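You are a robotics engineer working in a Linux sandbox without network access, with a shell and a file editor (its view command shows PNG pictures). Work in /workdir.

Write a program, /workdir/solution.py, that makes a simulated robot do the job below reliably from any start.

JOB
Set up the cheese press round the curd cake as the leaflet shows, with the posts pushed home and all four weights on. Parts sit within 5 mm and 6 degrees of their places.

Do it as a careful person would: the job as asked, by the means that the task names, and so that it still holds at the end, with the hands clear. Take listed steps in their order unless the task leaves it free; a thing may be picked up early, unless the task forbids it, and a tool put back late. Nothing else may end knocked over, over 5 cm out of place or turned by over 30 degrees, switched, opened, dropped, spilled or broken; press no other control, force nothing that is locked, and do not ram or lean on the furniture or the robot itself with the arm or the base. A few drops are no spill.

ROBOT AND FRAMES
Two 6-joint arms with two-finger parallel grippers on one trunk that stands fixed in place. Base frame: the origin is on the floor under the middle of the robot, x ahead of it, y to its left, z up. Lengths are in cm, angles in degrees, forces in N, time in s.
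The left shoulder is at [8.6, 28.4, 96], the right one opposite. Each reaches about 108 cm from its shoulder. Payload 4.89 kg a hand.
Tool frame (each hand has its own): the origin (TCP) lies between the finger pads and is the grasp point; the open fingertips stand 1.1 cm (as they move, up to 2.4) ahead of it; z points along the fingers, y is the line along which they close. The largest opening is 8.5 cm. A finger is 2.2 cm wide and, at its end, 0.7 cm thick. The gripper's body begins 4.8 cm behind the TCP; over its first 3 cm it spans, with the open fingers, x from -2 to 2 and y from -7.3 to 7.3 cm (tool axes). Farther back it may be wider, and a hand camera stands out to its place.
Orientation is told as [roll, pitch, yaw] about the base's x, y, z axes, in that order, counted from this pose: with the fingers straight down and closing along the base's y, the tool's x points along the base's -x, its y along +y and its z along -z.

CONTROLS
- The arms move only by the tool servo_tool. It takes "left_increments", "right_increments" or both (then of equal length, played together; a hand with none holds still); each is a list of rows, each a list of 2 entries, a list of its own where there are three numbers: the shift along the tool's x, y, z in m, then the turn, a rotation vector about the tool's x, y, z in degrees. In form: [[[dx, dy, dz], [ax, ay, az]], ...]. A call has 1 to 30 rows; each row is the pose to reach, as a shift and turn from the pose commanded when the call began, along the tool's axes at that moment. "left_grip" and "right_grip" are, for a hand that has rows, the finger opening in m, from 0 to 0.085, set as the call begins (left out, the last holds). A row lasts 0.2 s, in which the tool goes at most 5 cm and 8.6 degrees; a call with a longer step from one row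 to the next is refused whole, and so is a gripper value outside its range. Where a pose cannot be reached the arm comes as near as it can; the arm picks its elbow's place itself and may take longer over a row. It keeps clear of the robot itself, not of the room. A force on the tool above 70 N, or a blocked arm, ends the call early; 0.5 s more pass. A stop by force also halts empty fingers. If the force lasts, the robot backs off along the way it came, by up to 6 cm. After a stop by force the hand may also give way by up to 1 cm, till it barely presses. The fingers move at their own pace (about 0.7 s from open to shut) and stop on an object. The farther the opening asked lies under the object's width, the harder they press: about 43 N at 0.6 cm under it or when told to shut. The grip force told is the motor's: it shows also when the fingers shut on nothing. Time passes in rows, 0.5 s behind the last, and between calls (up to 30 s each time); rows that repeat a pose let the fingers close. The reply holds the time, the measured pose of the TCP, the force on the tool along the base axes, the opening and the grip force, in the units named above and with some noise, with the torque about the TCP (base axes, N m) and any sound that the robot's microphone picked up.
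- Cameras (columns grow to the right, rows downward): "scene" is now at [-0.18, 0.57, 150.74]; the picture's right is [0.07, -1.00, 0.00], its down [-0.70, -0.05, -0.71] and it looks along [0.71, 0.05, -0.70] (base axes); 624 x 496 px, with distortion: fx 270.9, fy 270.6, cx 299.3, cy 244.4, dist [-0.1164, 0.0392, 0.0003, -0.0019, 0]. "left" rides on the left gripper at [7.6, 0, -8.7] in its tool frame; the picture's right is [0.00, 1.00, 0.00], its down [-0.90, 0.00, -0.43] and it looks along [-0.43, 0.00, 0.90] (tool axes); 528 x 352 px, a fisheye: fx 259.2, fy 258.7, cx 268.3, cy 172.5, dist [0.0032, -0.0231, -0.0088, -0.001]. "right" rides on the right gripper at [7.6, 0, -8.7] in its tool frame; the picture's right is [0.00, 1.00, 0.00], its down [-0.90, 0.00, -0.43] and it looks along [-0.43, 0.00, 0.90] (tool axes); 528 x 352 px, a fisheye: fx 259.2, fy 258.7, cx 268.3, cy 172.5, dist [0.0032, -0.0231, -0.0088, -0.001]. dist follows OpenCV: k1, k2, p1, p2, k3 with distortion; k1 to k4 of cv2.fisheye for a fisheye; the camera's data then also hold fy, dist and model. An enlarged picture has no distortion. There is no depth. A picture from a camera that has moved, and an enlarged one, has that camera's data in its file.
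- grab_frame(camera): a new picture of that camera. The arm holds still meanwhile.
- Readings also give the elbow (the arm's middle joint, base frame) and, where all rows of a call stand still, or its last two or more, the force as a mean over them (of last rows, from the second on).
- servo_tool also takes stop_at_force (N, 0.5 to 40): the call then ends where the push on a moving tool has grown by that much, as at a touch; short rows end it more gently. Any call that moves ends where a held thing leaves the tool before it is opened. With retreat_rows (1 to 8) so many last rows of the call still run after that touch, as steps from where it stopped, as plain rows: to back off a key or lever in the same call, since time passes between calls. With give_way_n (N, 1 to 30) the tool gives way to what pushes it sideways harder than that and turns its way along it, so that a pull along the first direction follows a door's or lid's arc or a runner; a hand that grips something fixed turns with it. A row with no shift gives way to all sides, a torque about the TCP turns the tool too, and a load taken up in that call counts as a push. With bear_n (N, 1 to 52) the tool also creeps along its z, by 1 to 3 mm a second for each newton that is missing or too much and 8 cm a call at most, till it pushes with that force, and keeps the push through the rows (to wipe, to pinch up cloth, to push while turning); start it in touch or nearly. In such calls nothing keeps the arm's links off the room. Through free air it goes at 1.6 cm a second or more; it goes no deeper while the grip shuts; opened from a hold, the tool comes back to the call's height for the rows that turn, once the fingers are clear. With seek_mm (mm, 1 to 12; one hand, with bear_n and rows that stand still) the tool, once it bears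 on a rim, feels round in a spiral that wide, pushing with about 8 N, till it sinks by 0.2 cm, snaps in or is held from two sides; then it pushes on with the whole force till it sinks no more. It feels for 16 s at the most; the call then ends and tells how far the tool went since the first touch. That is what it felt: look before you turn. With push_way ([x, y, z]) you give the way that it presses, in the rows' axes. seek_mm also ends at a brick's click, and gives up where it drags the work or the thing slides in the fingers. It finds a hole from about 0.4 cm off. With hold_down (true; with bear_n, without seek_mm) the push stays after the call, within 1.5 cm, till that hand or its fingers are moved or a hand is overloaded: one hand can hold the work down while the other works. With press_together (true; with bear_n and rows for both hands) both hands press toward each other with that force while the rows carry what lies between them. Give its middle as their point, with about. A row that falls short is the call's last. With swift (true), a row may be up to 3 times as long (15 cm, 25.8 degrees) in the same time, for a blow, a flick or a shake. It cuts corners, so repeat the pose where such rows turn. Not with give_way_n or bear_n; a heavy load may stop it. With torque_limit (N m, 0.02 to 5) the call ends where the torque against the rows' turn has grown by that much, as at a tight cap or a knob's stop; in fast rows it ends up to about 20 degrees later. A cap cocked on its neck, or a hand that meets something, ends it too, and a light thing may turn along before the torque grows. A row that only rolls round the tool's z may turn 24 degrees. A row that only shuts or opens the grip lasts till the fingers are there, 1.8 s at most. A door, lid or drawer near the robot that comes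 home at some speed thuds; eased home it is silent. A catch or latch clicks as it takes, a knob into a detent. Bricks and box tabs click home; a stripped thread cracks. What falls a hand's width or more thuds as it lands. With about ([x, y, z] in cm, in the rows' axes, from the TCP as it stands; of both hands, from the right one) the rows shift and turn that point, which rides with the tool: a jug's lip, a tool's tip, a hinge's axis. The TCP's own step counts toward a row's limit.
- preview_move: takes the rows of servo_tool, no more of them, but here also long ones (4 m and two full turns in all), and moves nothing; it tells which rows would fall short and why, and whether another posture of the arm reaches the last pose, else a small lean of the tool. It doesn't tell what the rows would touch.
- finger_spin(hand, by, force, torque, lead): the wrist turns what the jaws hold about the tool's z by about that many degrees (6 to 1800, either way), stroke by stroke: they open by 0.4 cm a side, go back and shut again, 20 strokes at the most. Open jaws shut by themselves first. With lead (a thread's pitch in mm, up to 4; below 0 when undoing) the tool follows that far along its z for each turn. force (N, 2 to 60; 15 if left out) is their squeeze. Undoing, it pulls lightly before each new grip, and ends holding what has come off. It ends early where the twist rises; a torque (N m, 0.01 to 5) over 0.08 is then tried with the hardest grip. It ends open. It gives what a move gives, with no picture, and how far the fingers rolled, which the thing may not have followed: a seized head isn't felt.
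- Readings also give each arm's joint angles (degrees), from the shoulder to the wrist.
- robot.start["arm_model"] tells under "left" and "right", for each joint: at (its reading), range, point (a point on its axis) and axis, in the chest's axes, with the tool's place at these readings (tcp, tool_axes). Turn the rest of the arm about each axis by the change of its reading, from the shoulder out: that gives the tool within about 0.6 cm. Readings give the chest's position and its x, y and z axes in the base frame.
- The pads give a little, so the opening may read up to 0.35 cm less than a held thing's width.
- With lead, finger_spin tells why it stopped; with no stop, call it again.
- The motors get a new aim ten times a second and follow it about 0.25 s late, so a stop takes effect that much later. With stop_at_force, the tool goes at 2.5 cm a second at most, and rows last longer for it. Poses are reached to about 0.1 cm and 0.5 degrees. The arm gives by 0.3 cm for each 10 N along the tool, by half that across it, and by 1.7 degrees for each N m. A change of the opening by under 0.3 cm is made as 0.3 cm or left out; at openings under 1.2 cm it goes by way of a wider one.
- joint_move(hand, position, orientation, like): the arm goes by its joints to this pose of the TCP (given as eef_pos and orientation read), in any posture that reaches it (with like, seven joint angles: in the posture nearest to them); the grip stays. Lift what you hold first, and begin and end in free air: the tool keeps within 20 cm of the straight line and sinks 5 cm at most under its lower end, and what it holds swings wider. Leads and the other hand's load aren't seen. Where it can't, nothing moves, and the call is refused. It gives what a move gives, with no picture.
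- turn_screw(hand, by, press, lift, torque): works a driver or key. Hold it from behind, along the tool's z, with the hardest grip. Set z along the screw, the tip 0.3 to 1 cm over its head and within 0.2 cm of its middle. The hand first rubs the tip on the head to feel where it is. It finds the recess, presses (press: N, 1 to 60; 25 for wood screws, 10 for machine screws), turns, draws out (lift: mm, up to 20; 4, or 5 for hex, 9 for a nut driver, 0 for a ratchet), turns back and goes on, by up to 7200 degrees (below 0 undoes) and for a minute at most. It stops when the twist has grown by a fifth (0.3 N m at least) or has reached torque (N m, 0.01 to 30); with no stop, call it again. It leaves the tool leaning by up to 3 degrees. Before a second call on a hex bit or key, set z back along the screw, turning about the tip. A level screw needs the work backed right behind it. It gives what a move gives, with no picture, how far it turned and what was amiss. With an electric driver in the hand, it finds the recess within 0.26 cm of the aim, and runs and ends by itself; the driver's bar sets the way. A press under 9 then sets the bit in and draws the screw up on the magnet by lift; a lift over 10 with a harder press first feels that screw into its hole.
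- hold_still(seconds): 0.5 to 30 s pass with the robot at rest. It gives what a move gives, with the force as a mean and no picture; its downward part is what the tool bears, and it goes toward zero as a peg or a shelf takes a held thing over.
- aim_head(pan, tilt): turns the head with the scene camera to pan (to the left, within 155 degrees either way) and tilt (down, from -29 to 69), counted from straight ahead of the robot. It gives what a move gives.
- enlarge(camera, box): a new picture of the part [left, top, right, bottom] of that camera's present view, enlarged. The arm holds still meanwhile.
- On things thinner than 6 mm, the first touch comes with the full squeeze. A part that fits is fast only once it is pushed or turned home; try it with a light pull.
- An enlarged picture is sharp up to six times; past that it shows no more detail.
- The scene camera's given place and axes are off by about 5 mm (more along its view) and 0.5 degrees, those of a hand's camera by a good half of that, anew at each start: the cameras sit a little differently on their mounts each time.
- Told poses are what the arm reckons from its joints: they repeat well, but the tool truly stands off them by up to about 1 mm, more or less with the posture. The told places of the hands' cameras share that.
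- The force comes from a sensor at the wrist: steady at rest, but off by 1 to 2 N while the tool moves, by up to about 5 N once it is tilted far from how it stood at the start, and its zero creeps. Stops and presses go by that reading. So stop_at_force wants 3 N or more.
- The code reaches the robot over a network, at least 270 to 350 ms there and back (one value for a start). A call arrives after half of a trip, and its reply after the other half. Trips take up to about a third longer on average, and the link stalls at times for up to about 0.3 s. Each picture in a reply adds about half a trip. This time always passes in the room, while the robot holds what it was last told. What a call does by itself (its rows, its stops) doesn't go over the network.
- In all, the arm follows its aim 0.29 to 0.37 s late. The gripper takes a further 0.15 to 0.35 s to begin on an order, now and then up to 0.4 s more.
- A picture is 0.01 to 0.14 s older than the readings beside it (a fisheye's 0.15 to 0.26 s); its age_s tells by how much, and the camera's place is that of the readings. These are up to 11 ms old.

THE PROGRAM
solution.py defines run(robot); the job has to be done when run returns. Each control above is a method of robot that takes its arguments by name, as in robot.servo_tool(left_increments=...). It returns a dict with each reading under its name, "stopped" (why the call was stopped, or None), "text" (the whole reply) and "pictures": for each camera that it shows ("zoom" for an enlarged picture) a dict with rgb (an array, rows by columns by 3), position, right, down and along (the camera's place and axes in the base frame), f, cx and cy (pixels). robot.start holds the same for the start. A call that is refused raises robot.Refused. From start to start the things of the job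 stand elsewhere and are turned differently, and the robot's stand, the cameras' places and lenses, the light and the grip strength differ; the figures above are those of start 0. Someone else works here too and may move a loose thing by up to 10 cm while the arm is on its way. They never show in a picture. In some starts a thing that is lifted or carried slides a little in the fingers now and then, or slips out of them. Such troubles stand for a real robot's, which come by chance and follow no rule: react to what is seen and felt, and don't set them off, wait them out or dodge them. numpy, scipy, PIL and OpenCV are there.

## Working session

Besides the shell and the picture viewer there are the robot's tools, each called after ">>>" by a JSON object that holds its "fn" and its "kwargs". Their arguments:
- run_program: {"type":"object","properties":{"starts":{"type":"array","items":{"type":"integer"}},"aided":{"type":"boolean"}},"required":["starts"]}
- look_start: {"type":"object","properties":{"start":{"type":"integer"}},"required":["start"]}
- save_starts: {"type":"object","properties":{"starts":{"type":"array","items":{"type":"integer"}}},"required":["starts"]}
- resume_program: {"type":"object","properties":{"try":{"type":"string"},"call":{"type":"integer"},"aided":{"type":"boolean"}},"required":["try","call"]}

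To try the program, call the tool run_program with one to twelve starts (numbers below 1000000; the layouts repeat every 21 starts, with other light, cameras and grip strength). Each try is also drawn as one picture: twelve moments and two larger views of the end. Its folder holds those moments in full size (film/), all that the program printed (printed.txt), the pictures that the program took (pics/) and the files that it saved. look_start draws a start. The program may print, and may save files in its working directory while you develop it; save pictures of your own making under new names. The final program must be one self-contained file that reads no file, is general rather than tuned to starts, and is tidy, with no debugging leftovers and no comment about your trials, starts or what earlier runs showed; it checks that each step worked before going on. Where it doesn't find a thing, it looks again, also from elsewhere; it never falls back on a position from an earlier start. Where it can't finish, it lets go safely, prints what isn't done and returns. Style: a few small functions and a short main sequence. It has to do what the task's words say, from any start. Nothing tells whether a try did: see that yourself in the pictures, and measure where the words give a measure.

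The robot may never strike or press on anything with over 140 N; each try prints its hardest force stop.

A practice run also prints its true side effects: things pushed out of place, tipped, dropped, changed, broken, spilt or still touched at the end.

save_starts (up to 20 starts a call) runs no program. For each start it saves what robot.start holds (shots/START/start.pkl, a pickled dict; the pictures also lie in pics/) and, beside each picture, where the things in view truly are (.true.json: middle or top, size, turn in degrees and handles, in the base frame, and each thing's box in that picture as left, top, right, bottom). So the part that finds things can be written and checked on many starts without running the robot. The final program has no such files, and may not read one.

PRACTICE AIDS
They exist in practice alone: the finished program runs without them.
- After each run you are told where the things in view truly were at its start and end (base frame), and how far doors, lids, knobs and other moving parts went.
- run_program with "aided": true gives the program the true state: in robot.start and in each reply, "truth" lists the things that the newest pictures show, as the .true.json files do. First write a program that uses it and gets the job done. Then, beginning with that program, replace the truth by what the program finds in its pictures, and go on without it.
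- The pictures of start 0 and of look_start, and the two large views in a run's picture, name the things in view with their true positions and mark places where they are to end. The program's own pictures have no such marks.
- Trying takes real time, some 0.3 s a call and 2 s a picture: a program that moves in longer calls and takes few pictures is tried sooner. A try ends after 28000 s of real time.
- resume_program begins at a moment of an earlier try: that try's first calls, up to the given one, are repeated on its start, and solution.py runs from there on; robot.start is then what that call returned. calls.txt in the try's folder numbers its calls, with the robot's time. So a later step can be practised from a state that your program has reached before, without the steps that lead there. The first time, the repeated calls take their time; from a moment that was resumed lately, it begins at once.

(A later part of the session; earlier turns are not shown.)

```bash
cd /workdir; cat src/5_plan.py src/6_rig.py
```

```text
# ---------------------------------------------------------------- planning

# Width between the fingers, height of their lowest corner on the part, and distance from its middle.
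GRIPS = {"pan": (0.3, 0.75, 4.85), "curd": (5.6, 1.7, 0), "mould": (6.72, 4.0, 0), "follower": (1.78, 1.6, 0),
         "block": (3.98, 2.3, 0), "post": (1.4, 14.6, 0), "board": (1.2, 7.6, 0),
         "large weight": (5.58, 0.3, 0), "small weight": (4.58, 0.3, 0)}
TILTS = (15, 24, 32, 39, 46, 53, 60)
TILTS_IF_FALLEN = (39, 53, 60, 68, 75, 82, 90, 105, 125)
SPINS = pose([0, 0, 0], turn("z", np.arange(0, 360, 6)[:, None]))
MARGIN = 1.0


def opening(kind, play=1.7):
    return min(GRIPS[kind][0] + play, 8.5)


def grasps(part):
    """Tool poses in the part's frame, a row of azimuths for each way of holding it, and each way's awkwardness."""
    width, low, reach = GRIPS[part.kind]
    fallen_post = part.kind == "post" and not part.stands
    found, costs = [], []
    for tilt, side, lower in itertools.product(TILTS if part.stands else TILTS_IF_FALLEN, {-reach, reach},
                                               (0, 3, 7, 11) if fallen_post else (0,)):
        R, sine, cosine = attitude(0, tilt), np.sin(np.radians(tilt)), abs(np.cos(np.radians(tilt)))
        back = max(1.3 * sine + 1.1 * cosine + 0.15 - width / 2, 0) if part.lies else 0
        pad = [-back, 0, low - lower + 1.3 * cosine + 1.1 * sine] + side * R[:, 1]
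        found.append(SPINS @ pose(pad - (fingertip(width) - 1.3) * R[:, 2], R))
        costs.append(abs(tilt - 90) / 5 + lower / 3 if fallen_post else abs(tilt - 39) / 15)
    return np.array(found), np.array(costs)


def carried_balls(kind, grasp):
    """The hand's balls together with the skin of the part that it holds (grasp: the tool in the part's frame)."""
    skin = apply(np.linalg.inv(grasp), SHAPES[kind].skin())
    return np.vstack([hand_balls(GRIPS[kind][0]), np.c_[skin, np.zeros(len(skin))]])


class Room:
    """What an arm has to keep clear of: the table, the things on it and whatever stands behind them."""

    def __init__(self, table, back, parts):
        self.table, self.back, self.parts = table, back, list(parts)

    def without(self, *parts):
        return Room(self.table, self.back, [p for p in self.parts if p not in parts])

    def plus(self, *parts):
        return Room(self.table, self.back, [*self.parts, *parts])

    def clearance(self, arm, poses, balls):
        """The least gap to anything at each tool pose, up to 3; -1 where the pose is out of reach."""
        least = np.where(arm.solve(poses)[0] > 0, 3.0, -1.0)
        reached = least > 0
        centres, radii = arm.balls(poses[reached], balls, padded=True)
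        gaps = np.minimum(centres[..., 2] - self.table + 1.5 * (radii < 1), self.back - centres[..., 0]) - radii
        for part in self.parts:
            size = np.hypot(part.shape.extent, part.shape.height / 2) + 3
            near = ((centres - part.middle) ** 2).sum(-1) < (size + radii) ** 2
            distance = np.full(near.shape, np.inf)
            distance[near] = part.distance(centres[near])
            gaps = np.minimum(gaps, distance - radii)
        least[reached] = np.minimum(gaps.min(1), 3.0)
        return least

    def is_free(self, arm, A, B, balls, margin=MARGIN):
        distance, angle = separation(A, B)
        poses = between(A, B, np.linspace(0, 1, int(distance / 1.2 + angle / 3) + 3))
        return (self.clearance(arm, poses, balls) >= margin).all()

    def route(self, arm, start, goal, balls):
        """The shortest free way found from start to goal, as a list of poses, or None."""
        margin = min(MARGIN, *(self.clearance(arm, np.array([start, goal]), balls) - 0.15))
        if margin < -0.5:
            return None
        if self.is_free(arm, start, goal, balls, margin):
            return [goal]
        rng = np.random.default_rng(0)
        nodes = between(start, goal, np.clip(rng.uniform(-0.2, 1.2, 300), 0, 1))
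        nodes[:, :3, 3] += rng.normal([-4, 0, 0], [8, 8, 0], (300, 3)) + rng.uniform(0, 22, (300, 1)) * UP
        nodes[:, :3, :3] = turn("z", rng.normal(0, 8, (300, 1))) @ nodes[:, :3, :3]
        nodes = np.concatenate([[shifted(T, rise * UP) for T in (start, goal) for rise in (3, 7, 12, 18)], nodes])
        nodes = np.concatenate([[start, goal], nodes[self.clearance(arm, nodes, balls) > 1.5][:70]])
        cost = np.linalg.norm(nodes[:, None, :3, 3] - nodes[:, :3, 3], axis=2) + 4
        cost[0, 1] = cost[1, 0] = np.inf
        checked = set()
        while len(checked) < 250:
            length, before = dijkstra(cost, indices=0, return_predecessors=True)
            if np.isinf(length[1]):
                break
            way = [1]
            while way[0] != 0:
                way.insert(0, before[way[0]])
            for a, b in zip(way, way[1:]):
                if (a, b) not in checked:
                    checked.add((a, b))
                    if not self.is_free(arm, nodes[a], nodes[b], balls, margin):
                        cost[a, b] = cost[b, a] = np.inf
                        break
            else:
                return [nodes[k] for k in way[1:]]
        return None


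def stance_costs(room, arm, part, tools, rise):
    """How awkward each tool pose on the part is, when it is entered and left from `rise` above; inf if unfit."""
    room, balls, shut = room.plus(part), hand_balls(opening(part.kind)), hand_balls(GRIPS[part.kind][0])
    lowest = tools[:, 2, 3] + (tools[:, 2, :3] @ shut[:, :3].T - shut[:, 3]).min(1)
    gap, spare = np.where(lowest > room.table + 0.05, 3.0, -1), np.full(len(tools), 6.0)
    for height in np.linspace(0, rise, int(rise / 2.5) + 2):
        fit_so_far = gap > 0
        poses = shifted(tools[fit_so_far], height * UP)
        own = Room(-np.inf, np.inf, [part]).clearance(arm, poses, balls)
        rest = room.without(part).clearance(arm, poses, balls)
        gap[fit_so_far] = np.minimum(gap[fit_so_far], np.where(own > 0.3, rest, -1))
        spare[fit_so_far] = np.minimum(spare[fit_so_far], arm.solve(poses)[0])
    roll = np.abs(arm.solve(tools)[1])
    cost = 3 / np.maximum(gap, 0.01) + 2 / (np.maximum(spare, 0) + 0.5) + 6 / np.maximum(arm.roll_limit - 3 - roll, 1)
    return np.where(gap > 0, cost + (180 - roll) / 90 + 10 * np.abs(tools[:, 2, 1]), np.inf)


def plan_taking(room, arms, part, goal, rise):
    """The arm and the grasp (part's frame) that best bring the part to the goal, by way of `rise` above both."""
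    room = room.without(part)
    same = np.subtract.outer(*[np.arange(len(SPINS))] * 2) % (len(SPINS) // 2 if part.shape.plate else 1) == 0
    options = []
    for arm, (local, style) in itertools.product(arms, zip(*grasps(part))):
        taking = stance_costs(room, arm, part, part.T @ local, rise)
        setting = stance_costs(room, arm, Part(part.kind, goal), goal @ local, rise)
        twist = np.abs(arm.solve(part.T @ local)[1][:, None] - arm.solve(goal @ local)[1])
        cost = np.where(same & (twist < 150), taking[:, None] + setting + twist / 150 + style, np.inf)
        options += [(cost[i, j], arm, local[i], local[j]) for i, j in enumerate(cost.argmin(1)) if cost[i, j] < np.inf]
    for _, arm, grasp, turned in sorted(options, key=lambda option: option[0])[:40:3 if part.stands else 2]:
        take, leave = shifted(part.T @ grasp, rise * UP), shifted(goal @ turned, rise * UP)
        if room.route(arm, take, leave, carried_balls(part.kind, grasp)):
            return arm, grasp
    return None


def plan_setting(room, arm, part, grasp, goal, rise):
    """How the held part is best turned about its axis at the goal, and the way to `rise` above it."""
    room, spins = room.without(part), SPINS[::len(SPINS) // 2 if part.shape.plate else 1]
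    tools = goal @ spins @ grasp
    cost = stance_costs(room, arm, Part(part.kind, goal), tools, rise) + np.abs(arm.solve(tools)[1] - arm.roll()) / 150
    for k in [k for k in np.argsort(cost)[:12] if cost[k] < np.inf]:
        way = room.route(arm, arm.T, shifted(tools[k], rise * UP), carried_balls(part.kind, grasp))
        if way:
            return spins[k], way
    return None


# ---------------------------------------------------------------- driving the robot

CAMERA_PLACE = np.array([7.6, 0.0, -8.65])
CAMERA_AXES = np.array([[0, -0.903, -0.43], [1, 0, 0], [0, -0.43, 0.903]])


def eased(distance, angle, stride):
    """Shares of a straight move, one to a row, that start and end slowly."""
    for count in itertools.count(1):
        speeds = np.minimum(np.minimum(np.arange(1, count + 1), np.arange(count, 0, -1)), 3)
        if max(distance / stride, angle / 7.5) * speeds.max() <= speeds.sum():
            return np.cumsum(speeds) / speeds.sum()


class Arm(Linkage):
    def __init__(self, rig, name):
        super().__init__(rig.reading["arm_model"][name], np.array(rig.reading["chest position"]))
        self.rig, self.name = rig, name
        self.home = np.array([44.0, np.sign(self.origin[1]) * 48, 112.0])

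    def read(self, what):
        return np.array(self.rig.reading[f"{self.name}_{what}"], float)

    @property
    def T(self):
        return pose(self.read("eef_pos"), turn("xyz", self.read("orientation")) @ FINGERS_DOWN)

    @property
    def gap(self):
        return float(self.read("finger_gap"))

    @property
    def holds(self):
        return self.gap > 0.15 and self.read("gripper_force") > 0.8

    def roll(self, T=None):
        """The last joint's angle at a tool pose, or now."""
        return self.solve((self.T if T is None else T)[None])[1][0]

    def servo(self, poses, gap=None, **options):
        """One call through these poses. Returns why it stopped early, or None."""
        steps = np.linalg.inv(self.T) @ np.array(poses)
        turns = Rotation.from_matrix(steps[:, :3, :3]).as_rotvec(degrees=True)
        options[f"{self.name}_increments"] = np.stack([steps[:, :3, 3] / 100, turns], 1).tolist()
        if gap is not None:
            options[f"{self.name}_grip"] = gap / 100
        return self.rig.call("servo_tool", **options)["stopped"]

    def move(self, goal, stride=4.0):
        """A straight move, `stride` to a row at most."""
        for _ in range(12):
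            poses = between(self.T, goal, [*eased(*separation(self.T, goal), stride), 1])
            stopped = self.servo(poses[:30])
            if not stopped and len(poses) <= 30:
                return
            if stopped and not ("left the tool" in stopped and self.holds):
                break
        raise Trouble(f"the {self.name} arm did not get to its goal: {stopped}")

    def travel(self, way, stride=4.0):
        for goal in way:
            self.move(goal, stride)

    def rise(self, height):
        self.move(shifted(self.T, height * UP), 1.2)

    def settle(self, goal, point=(0, 0, 0)):
        """Corrects what a move left over, so that above all this point of the tool's frame comes out right."""
        if separation(self.T, goal)[1] > 0.8:
            self.move(goal, 2.0)
        for _ in range(3):
            error = apply(goal, point) - apply(self.T, point)
            if np.linalg.norm(error) > 0.07:
                self.move(shifted(self.T, error), 2.0)

    def lower(self, depth, force, stride):
        """Goes straight down, `stride` to a row, but no farther than till the push has grown by force."""
        top = self.T
        poses = [shifted(top, -d * UP) for d in np.linspace(0, depth, int(abs(depth) / stride) + 2)[1:]]
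        for k in range(0, len(poses), 30):
            if self.servo(poses[k:k + 30], stop_at_force=force):
                break

    def grip(self, gap):
        self.servo([self.T] * 3, gap)

    def squeeze(self):
        """The grip force, as the mean of several readings."""
        return np.mean([self.rig.call("hold_still", seconds=0.5)[f"{self.name}_gripper_force"] for _ in range(4)])

    def grip_softly(self, width):
        """Closes on something soft till it is just held.

        Jaws that stall short of the opening asked squeeze hard. So each step asks for a little less than their
        least change of 0.3, which takes them just past that opening.
        """
        self.grip(width + 0.15)
        for _ in range(10):
            self.grip(self.gap - 0.27)
            if self.squeeze() > 1.9 and self.gap < width - 0.5 or self.gap < width - 0.8:
                return

    def parked(self, roll):
        """The home pose, fingers down, with the last joint at this angle."""
        T = pose(self.home, FINGERS_DOWN)
        return T @ pose([0, 0, 0], turn("z", roll - self.roll(T)))

    def roll_to(self, roll):
        self.travel([self.parked(r) for r in np.linspace(self.roll(), roll, int(abs(roll - self.roll()) / 150) + 2)[1:]])

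    def watch(self, point):
        """From home, turns the camera on the point, so that it sees it from the side."""
        way = point - self.home
        T = pose(self.home, turn("ZY", [np.degrees(np.arctan2(way[1], way[0])), -45]) @ FINGERS_DOWN)
        if separation(self.T, T)[1] > 5:
            self.roll_to(self.roll(T))
            self.move(T)


class Rig:
    """The robot: its arms, its cameras and its newest readings."""

    def __init__(self, robot):
        self.robot, self.reading = robot, dict(robot.start)
        self.arms = [Arm(self, "left"), Arm(self, "right")]
        self.mounts = {name: np.zeros(6) for name in ("left", "right", "scene")}
        self.lenses, self.snaps = dict(robot.start["pictures"]), 0

    def call(self, control, **arguments):
        try:
            reply = getattr(self.robot, control)(**arguments)
        except self.robot.Refused as refusal:
            raise Trouble(f"{control} was refused: {refusal}") from refusal
        self.reading.update(reply)
        self.snaps += "snap" in str(reply.get("heard"))
        return reply

    def view(self, camera, picture):
        balls = []
        for arm in self.arms:
            centres, radii = arm.balls(arm.T[None], hand_balls(arm.gap), padded=False)
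            balls.append(np.c_[centres[0], radii + 0.15])
            if arm.name == camera:
                picture = {**picture, "position": apply(arm.T, CAMERA_PLACE)}
        return View(picture, self.mounts[camera], np.vstack(balls))

    def sight(self, camera):
        """What the camera takes in as it stands now, without a new picture."""
        picture = self.lenses[camera]
        for arm in self.arms:
            if arm.name == camera:
                picture = {**picture, **dict(zip(("right", "down", "along"), (arm.T[:3, :3] @ CAMERA_AXES).T))}
        return self.view(camera, picture)

    def aim_head(self, pan, tilt):
        self.call("aim_head", pan=pan, tilt=tilt)
        self.lenses["scene"] = self.call("grab_frame", camera="scene")["pictures"]["scene"]

    def look(self, camera, points):
        """An enlarged picture that holds these points as far as the camera takes them in."""
        sight = self.sight(camera)
        size = np.array(sight.rgb.shape[1::-1])
        uv = sight.project(np.asarray(points))
        half = np.clip(np.ptp(uv, axis=0) / 2 + 5, size / 11, size * [0.38, 0.5])
        middle = np.clip((uv.min(0) + uv.max(0)) / 2, half + size * [0.06, 0], size * [0.94, 1] - half)
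        box = [int(v) for v in (*(middle - half), *(middle + half))]
        return self.view(camera, self.call("enlarge", camera=camera, box=box)["pictures"]["zoom"])
```

```bash
cd /workdir; cat src/7_bench.py src/8_job.py
```

```text
# ---------------------------------------------------------------- keeping track of the table

THINGS = ["leaflet", "base", "rack", *["post"] * 4, "board", "pan", "block", "small weight", "small weight",
          "mould", "large weight", "large weight", "follower", "curd", "saucer"]
REACHES = (2.0, 1.5, 1.0, 0.6, 0.4, 0.3, 0.2, 0.15, 0.12)
FIXED = (0, 0, 0, 0)


def surroundings(parts, margin):
    """The corners of a box round these parts."""
    points = np.vstack([part.skin() for part in parts])
    return list(itertools.product(*zip(points.min(0) - margin, points.max(0) + margin)))


class Bench:
    """What is where: the `loose` things, of which one may be `held`, and the parts `seated` on the base."""

    def __init__(self, rig):
        self.rig, self.table, self.loose, self.seated = rig, 74.0, [], []
        self.held, self.count = None, 0

    @property
    def parts(self):
        return self.loose + self.seated

    def all(self, kind):
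        return [part for part in self.parts if part.kind == kind]

    def one(self, kind):
        if not self.all(kind):
            raise Trouble(f"the {kind} was not found")
        return self.all(kind)[0]

    @property
    def middle(self):
        return self.one("base").at if self.all("base") else np.array([*WORK_AREA.mean(0), self.table])

    @property
    def room(self):
        ends = [part.middle[0] + part.shape.extent for part in self.parts if part.kind != "leaflet"]
        return Room(self.table, max(ends + [90]) + 3.5, self.parts)

    def missing(self):
        return [kind for k, kind in enumerate(THINGS) if len(self.all(kind)) < THINGS[:k + 1].count(kind)]

    def free_spots(self, part):
        """Poses on the table, between the other things, that have room for the part; the nearest first."""
        others = [other for other in self.parts if other is not part]
        points = np.vstack([other.skin()[:, :2] for other in self.parts if other.kind != "leaflet"])
        hull, spots = cv2.convexHull(points.astype(np.float32)), grid(WORK_AREA, 4, self.table)
        yaws = heading(part.T) + np.array([45, -45, 90, 0] if part.shape.plate else [0])
        rests = lying("post", (110, -110)) if part.kind == "post" else pose([0, 0, 0], turn("z", yaws[:, None]))
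        for spot, rest in itertools.product(spots[np.argsort(np.linalg.norm(spots - part.middle, axis=1))], rests):
            skin = apply(rest, part.shape.skin()) + spot
            if (cv2.pointPolygonTest(hull, spot[:2], True) > 0.7 * max(part.shape.extent, 4)
                    and all(other.distance(skin).min() > 2 for other in others)):
                yield shifted(rest, spot)

    def overview(self):
        """The table in three enlarged pictures of the head's camera."""
        boxes = (itertools.product([60, 112], [y - 24, y + 24], [self.table, self.table + 10]) for y in (45, 0, -45))
        return [self.rig.look("scene", list(box)) for box in boxes]

    def side_views(self):
        """The table as the hands see it from where they are."""
        return [self.rig.look(arm.name, grid(WORK_AREA + [0, 6], 12, self.table)) for arm in self.rig.arms]

    def tour(self, arm):
        """Pictures of the arm's half of the table, from high above."""
        side, views = np.sign(arm.home[1]), []
        for x, y, R in ((70, 14, FINGERS_DOWN), (84, 40, attitude(-25 * side, 28)), (84, 8, attitude(-45 * side, 28))):
            T = pose([x, y * side, self.table + 34 + 8 * bool(self.seated)], R)
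            if abs(arm.roll(T) - arm.roll()) > 90:
                arm.move(arm.parked(arm.roll()))
                arm.roll_to(arm.roll(T))
            arm.move(T)
            box = itertools.product([62, 108], T[1, 3] + [-25, 25], [self.table])
            views.append(self.rig.look(arm.name, list(box)))
        arm.move(arm.parked(arm.roll()))
        arm.watch(self.middle)
        return views

    def racked_post(self, views):
        """A further post that the views show in the rack, or None."""
        posts = [Part("post", rack.T @ pose([*hole, 0.8])) for rack in self.all("rack") for hole in rack.shape.holes]
        posts = [post for post in posts if not overlaps(post, self.all("post"))]
        post = max(posts, key=lambda post: evidence(post, views, self.parts + posts), default=None)
        return post if post and evidence(post, views, self.parts + posts) > 0.6 else None

    def find_standing(self, views, least=0.0):
        """Adds the missing things that stand upright and for which the views give at least this much evidence."""
        for kind in self.missing():
            part = self.racked_post(views) if kind == "post" else find(kind, views, self.table, self.parts, [standing])
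            if part and (kind in ("leaflet", "post") or evidence(part, views, self.parts) > least):
                self.loose.append(part)

    def find_strays(self, views, expected):
        """Adds the missing things however they rest; one may have fallen into an expected pose."""
        for kind in self.missing():
            parts = [part for part in expected if part.kind == kind and evidence(part, views, self.parts) > 0.7
                     and colour_share(part, views, self.table, self.loose) > 0.3]
            racked = kind == "post" and self.racked_post(views)
            parts += filter(None, [racked or find(kind, views, self.table, self.parts, [standing, lying]),
                                   not racked and kind in GRIPS and find_fallen(kind, views, self.table, self.parts)])
            if parts:
                self.loose.append(max(parts, key=lambda part: evidence(part, views, self.parts)))
                correct_ends(self.loose[-1], views, self.parts)

    def align(self, parts, views):
        """Roughly turns the head's camera on its mount, so that these parts, as it saw them, suit the hands' views."""
        head, hands = views[0], [view for view in views if view.mount is not views[0].mount]
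        shifts = [snap(view, part.kind, [part.T], parts, 5)[1][:3, 3] - part.at
                  for view, part in itertools.product(hands, parts) if len(view.outline(part, parts)[0]) > 50]
        middle, shift = np.mean([part.at for part in parts], axis=0), np.median(shifts or [0 * UP], axis=0)
        head.mount[:3] += np.cross(*unit(apply(np.linalg.inv(head.T), [middle, middle + shift])))
        for part in self.loose:
            part.T = shifted(part.T, shift)

    def calibrate(self, views):
        """Finds the table's height and how the cameras sit on their mounts. Returns whether all views agree."""
        firm = [part for part in self.loose if part.kind not in ("leaflet", "post", "curd", "saucer")]
        if len(firm) < 3:
            return False
        self.align(firm, views)
        mounts = list(self.rig.mounts.values())
        fit({part: (0, 2, 2, 0.3) for part in firm}, views, self.parts, REACHES, mounts)
        self.table = np.median([part.at[2] for part in firm])
        for part in firm:
            part.T[2, 3] = self.table
        fit({part: (0, 1, 0.3, 0) for part in firm}, views, self.parts, REACHES[-2:], mounts)
        self.loose = [part for part in firm if evidence(part, views, self.parts) > 0.82]
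        return len(self.loose) > len(firm) / 2

    def survey(self):
        """Looks at the table with all cameras and finds the things on it."""
        for arm in self.rig.arms:
            arm.travel([pose([*arm.T[:2, 3], arm.home[2]], FINGERS_DOWN), pose(arm.home, FINGERS_DOWN)])
            arm.grip(8.5)
        for pan, tilt in ((0, 42), (2, 39), (-2, 45)):
            self.rig.aim_head(pan, tilt)
            views = self.overview()
            self.find_standing(views)
            views += [view for arm in self.rig.arms for view in self.tour(arm)] + self.side_views()
            if len(self.loose) < 6:
                self.find_standing(views)
            if self.calibrate(views):
                self.find_standing(views, least=0.7)
                self.count = len(self.parts)
                return
        raise Trouble("the cameras do not agree on where the parts are")

    def take_stock(self, wanted=(), expected=()):
        """Finds anew whatever is no longer where it was.

        Where something is gone, or a wanted kind is lacking, empty hands look at the table from above as well.
        """
        views, bases = self.overview() + self.side_views(), self.all("base")
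        self.loose = [part for part in self.loose
                      if part.kind == "leaflet" or part is self.held or not refuted(part, views, self.parts)]
        lacking = set(wanted) - {part.kind for part in self.loose}
        if (lacking or len(self.parts) < self.count) and not self.held:
            self.find_strays(views + [view for arm in self.rig.arms for view in self.tour(arm)], expected)
            self.count = len(self.parts)
        else:
            self.find_standing(views, least=0.8)
            self.count = max(self.count, len(self.parts))
        for old, new in zip(bases, self.all("base")):
            if abs(wrap(heading(new.T) - heading(old.T))) > 90:
                new.T = new.T @ pose([0, 0, 0], turn("z", 180))
            for part in self.seated:
                part.T = new.T @ np.linalg.inv(old.T) @ part.T

    def close_look(self, arm, part):
        """Refines where a loose part stands, with the arm's camera."""
        view = self.rig.look(arm.name, surroundings([part], 3))
        slant = 3 if part.kind == "curd" or abs(wrap(lean(part.T), 90)) > 2 else 0.5 * (part.kind == "post")
        fit({part: (slant, 2, 0.5, 0.03)}, [view], self.parts)
        if refuted(part, [view], self.parts):
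            self.loose.remove(part)
            raise Trouble(f"the {part.kind} is not where it was seen")
        if correct_ends(part, [view], self.parts, 0.06):
            raise Trouble(f"the {part.kind} lies the other way round")

    def measure(self, part, guides, pivot):
        """Measures a part and its guides against the base with all three cameras. Returns the evidence.

        A lean shows badly, so a new one, about the y of the pivot pose, is taken only if nothing else fits.
        """
        base, start = self.one("base"), part.T
        views = [self.rig.look(camera, surroundings([part, base, *guides], 1)) for camera in self.rig.mounts]
        for view in views:
            view.mount = view.mount.copy()
        freedoms = {part: (3 if part.kind == "pan" else 0.5, 3, 0.5, 0.5),
                    **{guide: (0.3, 0.3, 0.1, 0.1) for guide in guides}, base: FIXED}
        fit(freedoms, views, self.parts, REACHES[3:], [view.mount for view in views], play=0.18)
        if refuted(base, views, self.parts):
            raise Trouble("the base is not where it was seen")
        share, best = evidence(part, views, self.parts, 0.1), part.T
        for pitch in (0, 5, -5, 10, -10, 16, -16) if share < 0.78 else ():
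            part.T = pivot @ pose([0, 0, 0], turn("y", pitch)) @ np.linalg.inv(pivot) @ start
            fit({part: (6, 6, 0.7, 0.7)}, views, self.parts, REACHES[1:])
            if evidence(part, views, self.parts, 0.1) > share + 0.08:
                share, best = evidence(part, views, self.parts, 0.1), part.T
        part.T = best
        return share


# ---------------------------------------------------------------- the job

# The leaflet's order: the part, the part that bears it and how far above that one's foot it sits, the part
# that guides it, and how far above its seat it first meets the press.
STEPS = [("pan", "base", 3.2, "base", 0.9), ("curd", "pan", 0.7, "pan", 1.3), ("mould", "pan", 0.35, "pan", 5.4),
         ("follower", "curd", 5.0, "mould", 2.2), ("block", "follower", 1.2, "follower", 2.4),
         *[("post", "base", 1.1, "base", 2.1)] * 4, ("board", "block", 5.0, "post", 5.3),
         ("large weight", "board", 1.6, "board", 10.6), ("large weight", "board", 4.33, "board", 7.9),
         ("small weight", "board", 7.06, "board", 5.2), ("small weight", "board", 9.15, "board", 3.1)]
RACK = ("post", "rack", 0.8, "rack", 3.7)
LIFT = 7.0
TRIES = 6


class Seat:
    """The place of one step's part, by the newest measurements of the press."""

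    def __init__(self, bench, kind, bearer, height, guide, depth):
        self.bench, self.kind, self.height, self.depth = bench, kind, height, depth
        self.bearer, self.guide, self.rise = bearer, guide, max(depth + 2, LIFT)

    @property
    def guides(self):
        return [part for part in self.bench.all(self.guide) if part.kind != "post" or part in self.bench.seated]

    @property
    def T(self):
        bearer = self.bench.one(self.bearer)
        middle = np.mean([part.point(z=part.shape.height) for part in self.guides], axis=0)
        if self.kind == "post":
            posts = [post for post in self.bench.all("post") if post in self.bench.seated or self.bearer == "rack"]
            holes = [bearer.point(*hole) for hole in bearer.shape.holes]
            middle = max(holes, key=lambda hole: hole[0] - 100 * any(np.linalg.norm(hole - p.at) < 2 for p in posts))
        return pose([*middle[:2], bearer.at[2] + self.height], self.bench.one("base").T[:3, :3])

    def holds(self, part):
        return np.linalg.norm((part.at - self.T[:3, 3]) * [1, 1, 0.8]) < 0.4 and lean(part.T) < 5


class Spot:
    """A place on the table where a part may wait."""

    def __init__(self, T):
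        self.T, self.guides, self.depth, self.rise = T, [], 1.5, LIFT


class Job:
    def __init__(self, robot):
        self.rig = Rig(robot)
        self.bench = Bench(self.rig)
        self.grasp = None

    def go(self, arm, goal):
        way = self.bench.room.route(arm, arm.T, goal, hand_balls(arm.gap))
        if not way:
            raise Trouble(f"the {arm.name} arm finds no free way")
        arm.travel(way)

    def choose(self, seat):
        """The part, arm, grasp and place of the next move: to the seat, else to a place from where that works."""
        bench, arms = self.bench, self.rig.arms
        parts = [part for part in bench.loose if part.kind == seat.kind]
        parts.sort(key=lambda part: (np.linalg.norm(part.at - seat.T[:3, 3]) > 3, part.stands, part.at[0]))
        if not parts:
            raise Trouble(f"the {seat.kind} was not found")
        for relay, part in itertools.product((False, True), parts):
            for place in self.waiting_places(part) if relay else [seat]:
                waiting = Part(part.kind, place.T)
                for _ in part.ends_either_way():
                    plan = plan_taking(bench.room, arms, part, place.T, seat.rise)
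                    if plan and (not relay or plan_taking(bench.room.without(part), arms, waiting, seat.T, seat.rise)):
                        return part, *plan, place
        raise Trouble(f"no way was found to bring the {seat.kind}")

    def waiting_places(self, part):
        """Where the part may be put down for a while."""
        if part.kind == "post" and self.bench.all("rack"):
            yield Seat(self.bench, *RACK)
        yield from map(Spot, itertools.islice(self.bench.free_spots(part), 40))

    def approach(self, arm, part, grasp, rise):
        """Brings the open hand over the part, for this grasp (the tool's pose in the part's frame)."""
        arm.roll_to(arm.roll(part.T @ grasp))
        arm.grip(opening(part.kind))
        self.go(arm, shifted(part.T @ grasp, rise * UP))
        self.bench.close_look(arm, part)
        arm.settle(shifted(part.T @ grasp, rise * UP))

    def take(self, arm, part, grasp, rise):
        """From above the part, picks it up."""
        arm.lower(rise, 6, 0.4)
        if separation(arm.T, part.T @ grasp)[0] > 0.5:
            raise Trouble(f"the hand met something on its way down to the {part.kind}")
        self.bench.close_look(arm, part)
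        arm.settle(part.T @ grasp)
        self.bench.held, self.grasp, width = part, np.linalg.inv(part.T) @ arm.T, GRIPS[part.kind][0]
        if part.kind == "curd":
            arm.grip_softly(width)
            part.squash = pose([0, 0, 0], np.eye(3) - (1 - arm.gap / width) * np.outer(grasp[:3, 1], grasp[:3, 1]))
        else:
            arm.grip(max(width - 0.7, 0))
        if not arm.holds or not -0.3 - width / 6 < arm.gap - width < 0.4:
            arm.grip(opening(part.kind))
            raise Trouble(f"the fingers did not close on the {part.kind}")
        arm.rise(rise)

    def carried(self, arm):
        """The held part, where it is if it still sits in the hand as it was taken."""
        part = self.bench.held
        if not arm.holds:
            raise Trouble(f"the {part.kind} has left the hand")
        part.T = arm.T @ np.linalg.inv(self.grasp)
        return part

    def line_up(self, arm, place, offset):
        """Measures how the part sits in the hand and brings it just over its place. Returns that grasp."""
        part = self.carried(arm)
        if self.bench.measure(part, place.guides, arm.T) < 0.6:
            raise Trouble(f"the {part.kind} is not seen in the hand")
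        grasp = np.linalg.inv(part.T) @ arm.T
        arm.settle(shifted(place.T @ offset, (place.depth + 0.8) * UP) @ grasp, np.linalg.inv(grasp)[:3, 3])
        return grasp

    def put(self, arm, place):
        """Sets the held part down in its place and lets go. Where it is stopped short, it tries a little aside."""
        part = self.carried(arm)
        plan = plan_setting(self.bench.room, arm, part, self.grasp, place.T, place.rise)
        if not plan:
            raise Trouble(f"the {part.kind} cannot be set down as it is held")
        spin, way = plan
        arm.travel(way, 3.0)
        self.line_up(arm, place, spin)
        for aside in [np.zeros(3), *circle(0.25, 0, 6)[[0, 3, 1, 4, 2, 5]]]:
            grasp, top = self.line_up(arm, place, shifted(spin, aside)), arm.T[2, 3]
            arm.lower(place.depth + 0.95, 4, 0.15)
            part.T = arm.T @ np.linalg.inv(grasp)
            if part.at[2] - place.T[2, 3] < min(place.depth / 2, 1.0):
                break
            arm.rise(top - arm.T[2, 3])
        else:
            raise Trouble(f"the {part.kind} does not go down into its place")
        arm.grip(opening(part.kind, 1.0))
        part.T[2, 3], part.squash, self.bench.held = place.T[2, 3], np.eye(4), None
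        arm.rise(place.rise)

    def push_home(self, arm, post):
        """Presses on the post's top with the shut fingertips till it snaps in."""
        snaps, R = self.rig.snaps, arm.T[:3, :3]
        tip = [-1.1, 0, fingertip(0) - 0.4 * (abs(R[2, 2]) < 0.35)]
        arm.grip(0)
        for force in (24, 36):
            arm.settle(pose(post.point(z=post.shape.height + 0.6) - R @ tip, R))
            arm.lower(0.6 + force / 13, force, 0.12)
            arm.rise(4)
            if self.rig.snaps > snaps:
                return
        raise Trouble("the post did not snap home")

    def move_part(self, seat):
        """One move of a part toward the seat. Returns whether the step is done."""
        part, arm, grasp, place = self.choose(seat)
        self.approach(arm, part, grasp, seat.rise)
        if not seat.holds(part):
            self.take(arm, part, grasp, seat.rise)
            self.put(arm, place)
            if place is not seat:
                return False
        if self.bench.measure(part, seat.guides, shifted(arm.T, -seat.rise * UP)) < 0.6 or not seat.holds(part):
            raise Trouble(f"the {part.kind} does not sit in its place")
        if part.kind == "post":
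            self.push_home(arm, part)
        self.bench.loose.remove(part)
        self.bench.seated.append(part)
        return True

    def set_aside(self, arm):
        """Puts the held part down where there is room."""
        part = self.carried(arm)
        self.bench.take_stock()
        for place in self.waiting_places(part):
            if plan_setting(self.bench.room, arm, part, self.grasp, place.T, place.rise):
                return self.put(arm, place)
        raise Trouble(f"no place was found for the {part.kind}")

    def clear_hands(self):
        """Empties the hands and takes them home, where their cameras watch the press."""
        for arm in self.rig.arms:
            if self.bench.held and arm.holds:
                self.set_aside(arm)
            if np.linalg.norm(arm.T[:3, 3] - arm.home) > 1:
                self.go(arm, arm.parked(arm.roll()))
            arm.grip(8.5)
            arm.watch(self.bench.middle)

    def back_off(self):
        """Raises a hand that is among the things, and forgets where a part was that it has lost."""
        for arm in self.rig.arms:
            if arm.T[2, 3] < self.bench.table + 28:
                arm.lower(-LIFT, 15, 0.5)
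        if self.bench.held and not any(arm.holds for arm in self.rig.arms):
            self.bench.loose.remove(self.bench.held)
            self.bench.held = None

    def do(self, seat):
        """Does one step. Each try begins with empty hands and a fresh look at the table."""
        for _ in range(TRIES):
            try:
                self.clear_hands()
                expected = [Part(seat.kind, seat.T)] if self.bench.all("base") else []
                self.bench.take_stock(["base", seat.kind], expected)
                if self.move_part(seat):
                    return
            except Trouble as trouble:
                print(f"Trouble with the {seat.kind}: {trouble}.")
                self.back_off()
        raise Trouble(f"the {seat.kind} could not be put in its place")

    def let_go(self):
        """Frees the hands; a part that finds no place is lowered till it rests."""
        try:
            self.clear_hands()
        except Trouble:
            for arm in self.rig.arms:
                if self.bench.held and arm.holds:
                    arm.lower(self.carried(arm).skin()[:, 2].min() - self.bench.table, 4, 0.3)
                    arm.grip(opening(self.bench.held.kind))
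                    arm.lower(-2 * LIFT, 15, 0.5)
            self.clear_hands()

    def undone(self):
        """The parts that were not put on, and those that no longer show in their places."""
        bench = self.bench
        views = bench.overview() + bench.side_views()
        showing = [part for part in bench.seated if part.kind not in ("curd", "follower")]
        return ([part.kind for part in showing if refuted(part, views, bench.parts)]
                + [step[0] for step in STEPS[len(bench.seated):]])


def run(robot):
    job = Job(robot)
    try:
        try:
            job.bench.survey()
            for step in STEPS:
                job.do(Seat(job.bench, *step))
        finally:
            job.let_go()
    except Trouble as trouble:
        print(f"Stopped: {trouble}.")
    undone = job.undone()
    print(f"Not done: {', '.join(undone)}." if undone else "The cheese press is set up.")
```

```bash
cd /workdir; cat dev/ftest.py dev/lib.py dev/harness.py dev/build.sh dev/mkdrop.sh dev/drop.py dev/fviz.py dev/sum.sh dev/lg.sh; ls runs | tail -8
```

```text
from lib import *
import time
S=load()
# ftest.py run start first_call kinds... : general search on the 11 views from that call on (0: the survey)
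def case(run,st,n0,kinds):
    vs=load_views(S,run,st)
    if n0==0: views,_=survey_views(S,run,st); i=11
    else:
        i=[k for k,v in enumerate(vs) if v.rec['n']>=n0 and v.rec['tag'].startswith('overview')][0]
        views=vs[i:i+5]+[v for v in vs[i+5:i+11] if v.rec['tag'].startswith('tour')]
    ps=[S.Part(k,T) for k,T in vs[i].rec['parts']]; table=[p for p in ps if p.kind=='base'][0].at[2]
    T=[t for v in views for t in (v.rec['truth'] or [])]
    for kind in kinds:
        ref=[p for p in ps if p.kind==kind][0] if n0==0 else None
        known=[p for p in ps if p is not ref]; t=time.time()
        p=S.find_fallen(kind,views,table,known)
        if p is None: print(run,st,kind,'NONE',round(time.time()-t)); continue
        if ref: print(run,st,kind,'err',(p.middle-ref.middle).round(1),'lean',round(S.lean(p.T)),'ev',round(S.evidence(p,views,known),2),round(time.time()-t),flush=True)
        else:
            tt=min((x for x in T if NM.get(x['name'],x['name'])==kind),key=lambda x:np.linalg.norm(p.middle-x['centre']))
            print(run,st,len(views),kind,p.middle.round(1),'lean',round(S.lean(p.T)),'true',tt['centre'],tt['tilt'],'ev',round(S.evidence(p,views,known),2),round(time.time()-t),flush=True)
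if __name__=='__main__': case(int(sys.argv[1]),int(sys.argv[2]),int(sys.argv[3]),[k.replace('_',' ') for k in sys.argv[4:]])
import pickle,sys,numpy as np,types,glob,cv2
sys.path.insert(0,'/workdir'); sys.path.insert(0,'/workdir/dev')
from truth import things
from viz import overlay
from mont import mont
np.set_printoptions(precision=2,suppress=True,linewidth=170)
def load():
    S=types.ModuleType('S'); sys.modules['S']=S
    for f in sorted(glob.glob('/workdir/src/*.py')): exec(compile(open(f).read(),f,'exec'),S.__dict__)
    return S
NM={'press base':'base','whey pan':'pan','curd cake':'curd','cheese mould':'mould','pusher block':'block','top board':'board','press post':'post','post rack':'rack','curd saucer':'saucer'}
def start(s): return pickle.load(open(f'/workdir/shots/{s}/start.pkl','rb'))
def true_parts(S,T):
    ps=[S.Part(NM.get(t['name'],t['name']),S.pose([*t['centre'][:2],t['centre'][2]-t['size'][2]/2 if t['tilt'] else t['foot_top_z'][0]],S.turn('z',t['yaw']))) for t in T]
    posts=[p for p in ps if p.kind=='post']
    if len(posts)==4 and not any(p.kind=='rack' for p in ps):
        ps.append(S.Part('rack',S.pose([*np.mean([p.at[:2] for p in posts],0),74],posts[0].T[:3,:3])))
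    return ps
from PIL import Image
def load_views(S,run,st='*'):
    d=glob.glob(f'/workdir/runs/{run:03d}_start{st}')[0]
    files=sorted([f for f in glob.glob(d+'/pics/*.png') if not f.split('/')[-1].startswith('000_')],key=lambda f:int(f.split('/')[-1].split('_')[0]))
    out=[]
    for r in pickle.load(open(d+'/views.pkl','rb')):
        v=S.View({**r['data'],'rgb':np.array(Image.open(files[r['pic']-1]).convert('RGB'))},r['mount'],r['balls']); v.rec=r; v.start=int(d.split('start')[-1]); out.append(v)
    return out
SURVEYS=[(int(d[5:8]),int(d.split('start')[1])) for d in sorted(glob.glob('runs/015_*')+glob.glob('runs/016_start1[459]')+glob.glob('runs/016_start7')+glob.glob('runs/02[78]_*')+glob.glob('runs/034_*'))]
def survey_views(S,run,st,final=True):
    d=f'/workdir/runs/{run:03d}_start{st}'
    files=sorted([f for f in glob.glob(d+'/pics/*.png') if not f.split('/')[-1].startswith('000_')],key=lambda f:int(f.split('/')[-1].split('_')[0]))
    R=pickle.load(open(d+'/views.pkl','rb')); out=[]
    mounts={c:(next(r['mount'] for r in R[11:] if r['camera']==c) if final else np.zeros(6)) for c in ('left','right','scene')}
    for r in R[:11]:
        v=S.View({**r['data'],'rgb':np.array(Image.open(files[r['pic']-1]).convert('RGB'))},mounts[r['camera']],r['balls']); v.rec=r; out.append(v)
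    return out,mounts

# ---- development harness
import pickle as _pk, time as _tm, traceback as _tb
_JOB=[None]; _LOG=open('log.txt','w'); _VIEWS=[]; _RIG=[None]; _N=[0]; _PICS=[0]
np.set_printoptions(precision=2,suppress=True,linewidth=200)
def log(*a):
    r=_RIG[0]; print(f"[{_N[0]} {r.reading['time_s'] if r else 0}]",*a,file=_LOG,flush=True)
_call=Rig.call
def _call2(self,control,**kw):
    _RIG[0]=self; _N[0]+=1
    r=_call(self,control,**kw)
    if control in('enlarge','grab_frame'): _PICS[0]+=1
    if control=='servo_tool':
        h='left' if 'left_increments' in kw else 'right'
        extra={k:v for k,v in kw.items() if 'increments' not in k}
        known=('time_s','left_e','right_e','left_o','right_o','left_f','right_f','left_t','right_t','left_g','right_g','left_j','right_j','chest','head','left joints','right joints','left_mean','right_mean')
        more=[l for l in r['text'].split('\n') if not l.startswith(known)]
        log('   .',h[0],len(kw[h+'_increments']),r[h+'_eef_pos'],r[h+'_orientation'],'F',r.get(h+'_mean force',r[h+'_ft_force']),'gap',r[h+'_finger_gap'],r[h+'_gripper_force'],extra or '',more or '')
    return r
Rig.call=_call2
_look=Rig.look
def _look2(self,camera,points):
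    v=_look(self,camera,points)
    import sys; f=sys._getframe(1); tag='<'.join([n for n in (g.f_code.co_name for g,_ in _tb.walk_stack(f)) if n not in ('g','<listcomp>')][:2])
    v.index=len(_VIEWS); job=globals().get('_JOB',[None])[0]
    _VIEWS.append(dict(n=_N[0],pic=_PICS[0],tag=tag,camera=camera,data={k:x for k,x in v.data.items() if k!='rgb'},mount=v.mount.copy(),balls=v.robot_balls,
        tools={a.name:(a.T,a.gap) for a in self.arms},truth=self.reading.get('truth'),parts=[(p.kind,p.T.copy()) for p in job.parts] if job else None))
    log('   look',v.index,camera,tag,round(v.data['f']))
    return v
Rig.look=_look2
_run=run
def run(robot):
    t=_tm.process_time()
    try: _run(robot)
    except Exception: log(_tb.format_exc()); print(_tb.format_exc()[-600:])
    finally: log('END cpu',_tm.process_time()-t); _pk.dump(_VIEWS,open('views.pkl','wb'))
_NM={'press base':'base','whey pan':'pan','curd cake':'curd','cheese mould':'mould','pusher block':'block','top board':'board','press post':'post','post rack':'rack','curd saucer':'saucer'}
_TRUE={}
def report(job,parts,views,ref=None):
    T=job.rig.reading.get('truth') or []; T=T.get('things',[]) if isinstance(T,dict) else T
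    def err(p):
        c=[p.point(z=(4.1 if p.kind=='base' else p.shape.height)/2)-t['centre'] for t in T if _NM.get(t['name'],t['name'])==p.kind]
        return min(c,key=np.linalg.norm) if c else None
    out=[]
    for p in parts:
        e=err(p)
        if ref and e is not None and err(ref) is not None: e=e-err(ref)
        out.append(f"{p.kind}{p.at if len(parts)>1 else ''} ev{evidence(p,views,job.parts)*100:.0f}"+(f" err{e}" if e is not None else ''))
    return '; '.join(out)

def _wrap(cls,name,before=None,after=None):
    f=getattr(cls,name)
    def g(self,*a,**k):
        s=before(self,*a,**k) if before else None; r=None
        try:
            r=f(self,*a,**k); return r
        finally:
            if after: after(self,s,r,*a,**k)
    g.__name__=name; setattr(cls,name,g)
_LAST=[[]]
_fit=fit
def fit(fr,views,*a,**k): _LAST[0]=views; return _fit(fr,views,*a,**k)
_wrap(Bench,'__init__',after=lambda b,s,r,*a:_JOB.__setitem__(0,b))
_wrap(Trouble,'__init__',before=lambda t,m:log('TROUBLE',m))
_wrap(Job,'approach',before=lambda j,arm,p,g,r:log('STEP',p.kind,p.at,arm.name,round(180-lean(g)),'' if p.stands else f'LYING {lean(p.T):.0f}'))
_wrap(Job,'put',before=lambda j,arm,pl:log('PUT',type(pl).__name__,pl.T[:3,3]))
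_wrap(Job,'move_part',after=lambda j,s,r,seat:r and log('SEATED',seat.kind,j.bench.seated[-1].at-(seat.T[:3,3] if seat.kind!='post' else j.bench.seated[-1].at),round(lean(j.bench.seated[-1].T),1)))
_wrap(Bench,'close_look',before=lambda b,arm,p:p.at.copy(),after=lambda b,s,r,arm,p:log('close_look',p.kind,p.at-s,report(b,[p],_LAST[0])))
_wrap(Bench,'measure',before=lambda b,p,g,pv:p.T.copy(),after=lambda b,s,r,p,g,pv:r is not None and log('press',p.kind,p.at-s[:3,3],'lean',p.T[:2,2]*57.3,round(r,2),[(round(a,2).item(),n) for a,n in [support(v,p,b.parts) for v in _LAST[0]] if n],report(b,[p],_LAST[0],b.one('base')),'off',(p.at-b.one('base').at)[:2]))
_wrap(Bench,'find_standing',before=lambda b,*a,**k:(list(b.loose),b.missing(),_tm.process_time()),after=lambda b,s,r,views,*a,**k:s[1] and log('sought',k,[(p.kind,p.middle.round(1).tolist(),round(lean(p.T)),round(evidence(p,views,b.parts),2).item()) for p in b.loose if p not in s[0]],'MISSING',b.missing(),round(_tm.process_time()-s[2])))
_wrap(Bench,'survey',after=lambda b,s,r:log('table',b.table,[np.r_[np.degrees(m[:3]),m[3:]] for m in b.rig.mounts.values()]))
_wrap(Arm,'squeeze',after=lambda a,s,r:log('squeeze',a.gap,round(r,2)))
_wrap(Bench,'find_strays',before=lambda b,*a,**k:(list(b.loose),b.missing(),_tm.process_time()),after=lambda b,s,r,views,*a,**k:s[1] and log('sought heights',[(p.kind,p.middle.round(1).tolist(),round(lean(p.T)),round(evidence(p,views,b.parts),2).item()) for p in b.loose if p not in s[0]],'MISSING',b.missing(),round(_tm.process_time()-s[2])))
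#!/bin/bash
# build.sh [extra files]: sources + extras + harness -> solution.py
cd /workdir; cat src/*.py "$@" dev/harness.py > solution.py; python3 -m py_compile solution.py
#!/bin/bash
# mkdrop.sh "{'post':1}" seed
cd /workdir; sed "s/%DROP%/$1/; s/%SEED%/${2:-0}/" dev/drop.py > /tmp/drop_.py; dev/build.sh /tmp/drop_.py

# ---- dev only: lets parts fall on purpose, to exercise the recovery
DROP=%DROP%
_DONE=[]; _RNG=[None]
_put=Job.put
def _put2(self,arm,place):
    kind=self.bench.held.kind
    if _RNG[0] is None: _RNG[0]=np.random.default_rng(int(abs(self.bench.middle[0])*10)+%SEED%)
    if _DONE.count(kind)<DROP.get(kind,0) and isinstance(place,Seat) and _DONE[-1:]!=[(kind,len(self.bench.seated))]:
        _DONE.extend([kind,(kind,len(self.bench.seated))])
        part=self.carried(arm); plan=plan_setting(self.bench.room,arm,part,self.grasp,place.T,place.rise)
        f=_RNG[0].choice([0,.2,.35,.5,.65,.8]); goal=between(arm.T,plan[1][0],[f])[0]
        if f: arm.move(goal,3.0)
        log('TROUBLE forced drop',kind,f,self.carried(arm).at)
        nxt=between(arm.T,plan[1][0],[min(1,(4 if f else 0)/max(separation(arm.T,plan[1][0])[0],1))])[0]
        try: arm.servo(between(arm.T,nxt,[.2,.4,.6,.8,1,1]),opening(kind,.8))
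        except Trouble: pass
        arm.grip(opening(kind,1.0))
        raise Trouble('dropped')
    return _put(self,arm,place)
Job.put=_put2
from lib import *
S=load(); run,st,n0,kind=int(sys.argv[1]),int(sys.argv[2]),int(sys.argv[3]),sys.argv[4].replace('_',' ')
vs=load_views(S,run,st)
i=[k for k,v in enumerate(vs) if v.rec['n']>=n0 and v.rec['tag'].startswith('overview')][0]
views=vs[i:i+5]+[v for v in vs[i+5:i+11] if v.rec['tag'].startswith('tour')]
ps=[S.Part(k,T) for k,T in vs[i].rec['parts']]; table=[p for p in ps if p.kind=='base'][0].at[2]
cc=S.colour_cloud; G={}
def c2(views,matches,*a): G['m']=matches; G['c']=cc(views,matches,*a); return G['c']
S.colour_cloud=c2; p=S.find_fallen(kind,views,table,ps); print(len(G['c']),p and p.middle)
ims=[]
for v,m in zip(views,G['m']):
    im=v.rgb.copy(); im[m>.5]=im[m>.5]*.4+np.array([0,150,0]); im[(m>.1)&(m<.2)]//=2
    for u in v.project(G['c']):
        if v.covers(u): cv2.circle(im,tuple(int(x) for x in u),2,(255,0,0),-1)
    ims.append(im)
mont(ims,'pics/m.png',3 if len(ims)<7 else 4,420)
#!/bin/bash
# sum.sh RUN : troubles and curd squeezes of each start
for d in /workdir/runs/$(printf %03d $1)_start*; do echo "== $(basename $d) $(grep squeeze $d/log.txt | tail -1 | cut -d']' -f2) $(grep END $d/log.txt | cut -c1-30) puts $(grep -c PUT $d/log.txt) press $(grep -c '] press' $d/log.txt)"; grep -E "TROUBLE|least|heights|Error|LYING" $d/log.txt | sed -E 's/np.float64//g; s/did not get to its goal: stopped in row//; s/; the comm.*//' | cut -c1-${2:-150}; done
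#!/bin/bash
# lg.sh RUN START from to : compact log between two call numbers
awk -v a=$3 -v b=$4 '{n=substr($1,2)+0} n>=a&&n<=b' /workdir/runs/$(printf %03d $1)_start$2/log.txt | grep -v '   look' | sed -E "s/the force on the tool changed.*/force/; s/; the commanded pose.*//; s/np.float64//; s/\((left|right) hand\)//; s/(0\.0[0-9]{3})[0-9]+/\1/; s/ +/ /g; s/'(left|right)_grip'/g/; s/stop_at_force/saf/" | cut -c1-${5:-170}
038_start10
038_start4
038_start7
038_start9
039_start11
039_start14
039_start16
039_start5
```

```bash
cd /workdir; dev/sum.sh 039 160 | head -60
```

```text
== 003_start1   puts  press dev/sum.sh: line 3: printf: 039: invalid octal number
grep: /workdir/runs/003_start1/log.txt: No such file or directory
grep: /workdir/runs/003_start1/log.txt: No such file or directory
grep: /workdir/runs/003_start1/log.txt: No such file or directory
grep: /workdir/runs/003_start1/log.txt: No such file or directory
grep: /workdir/runs/003_start1/log.txt: No such file or directory
```

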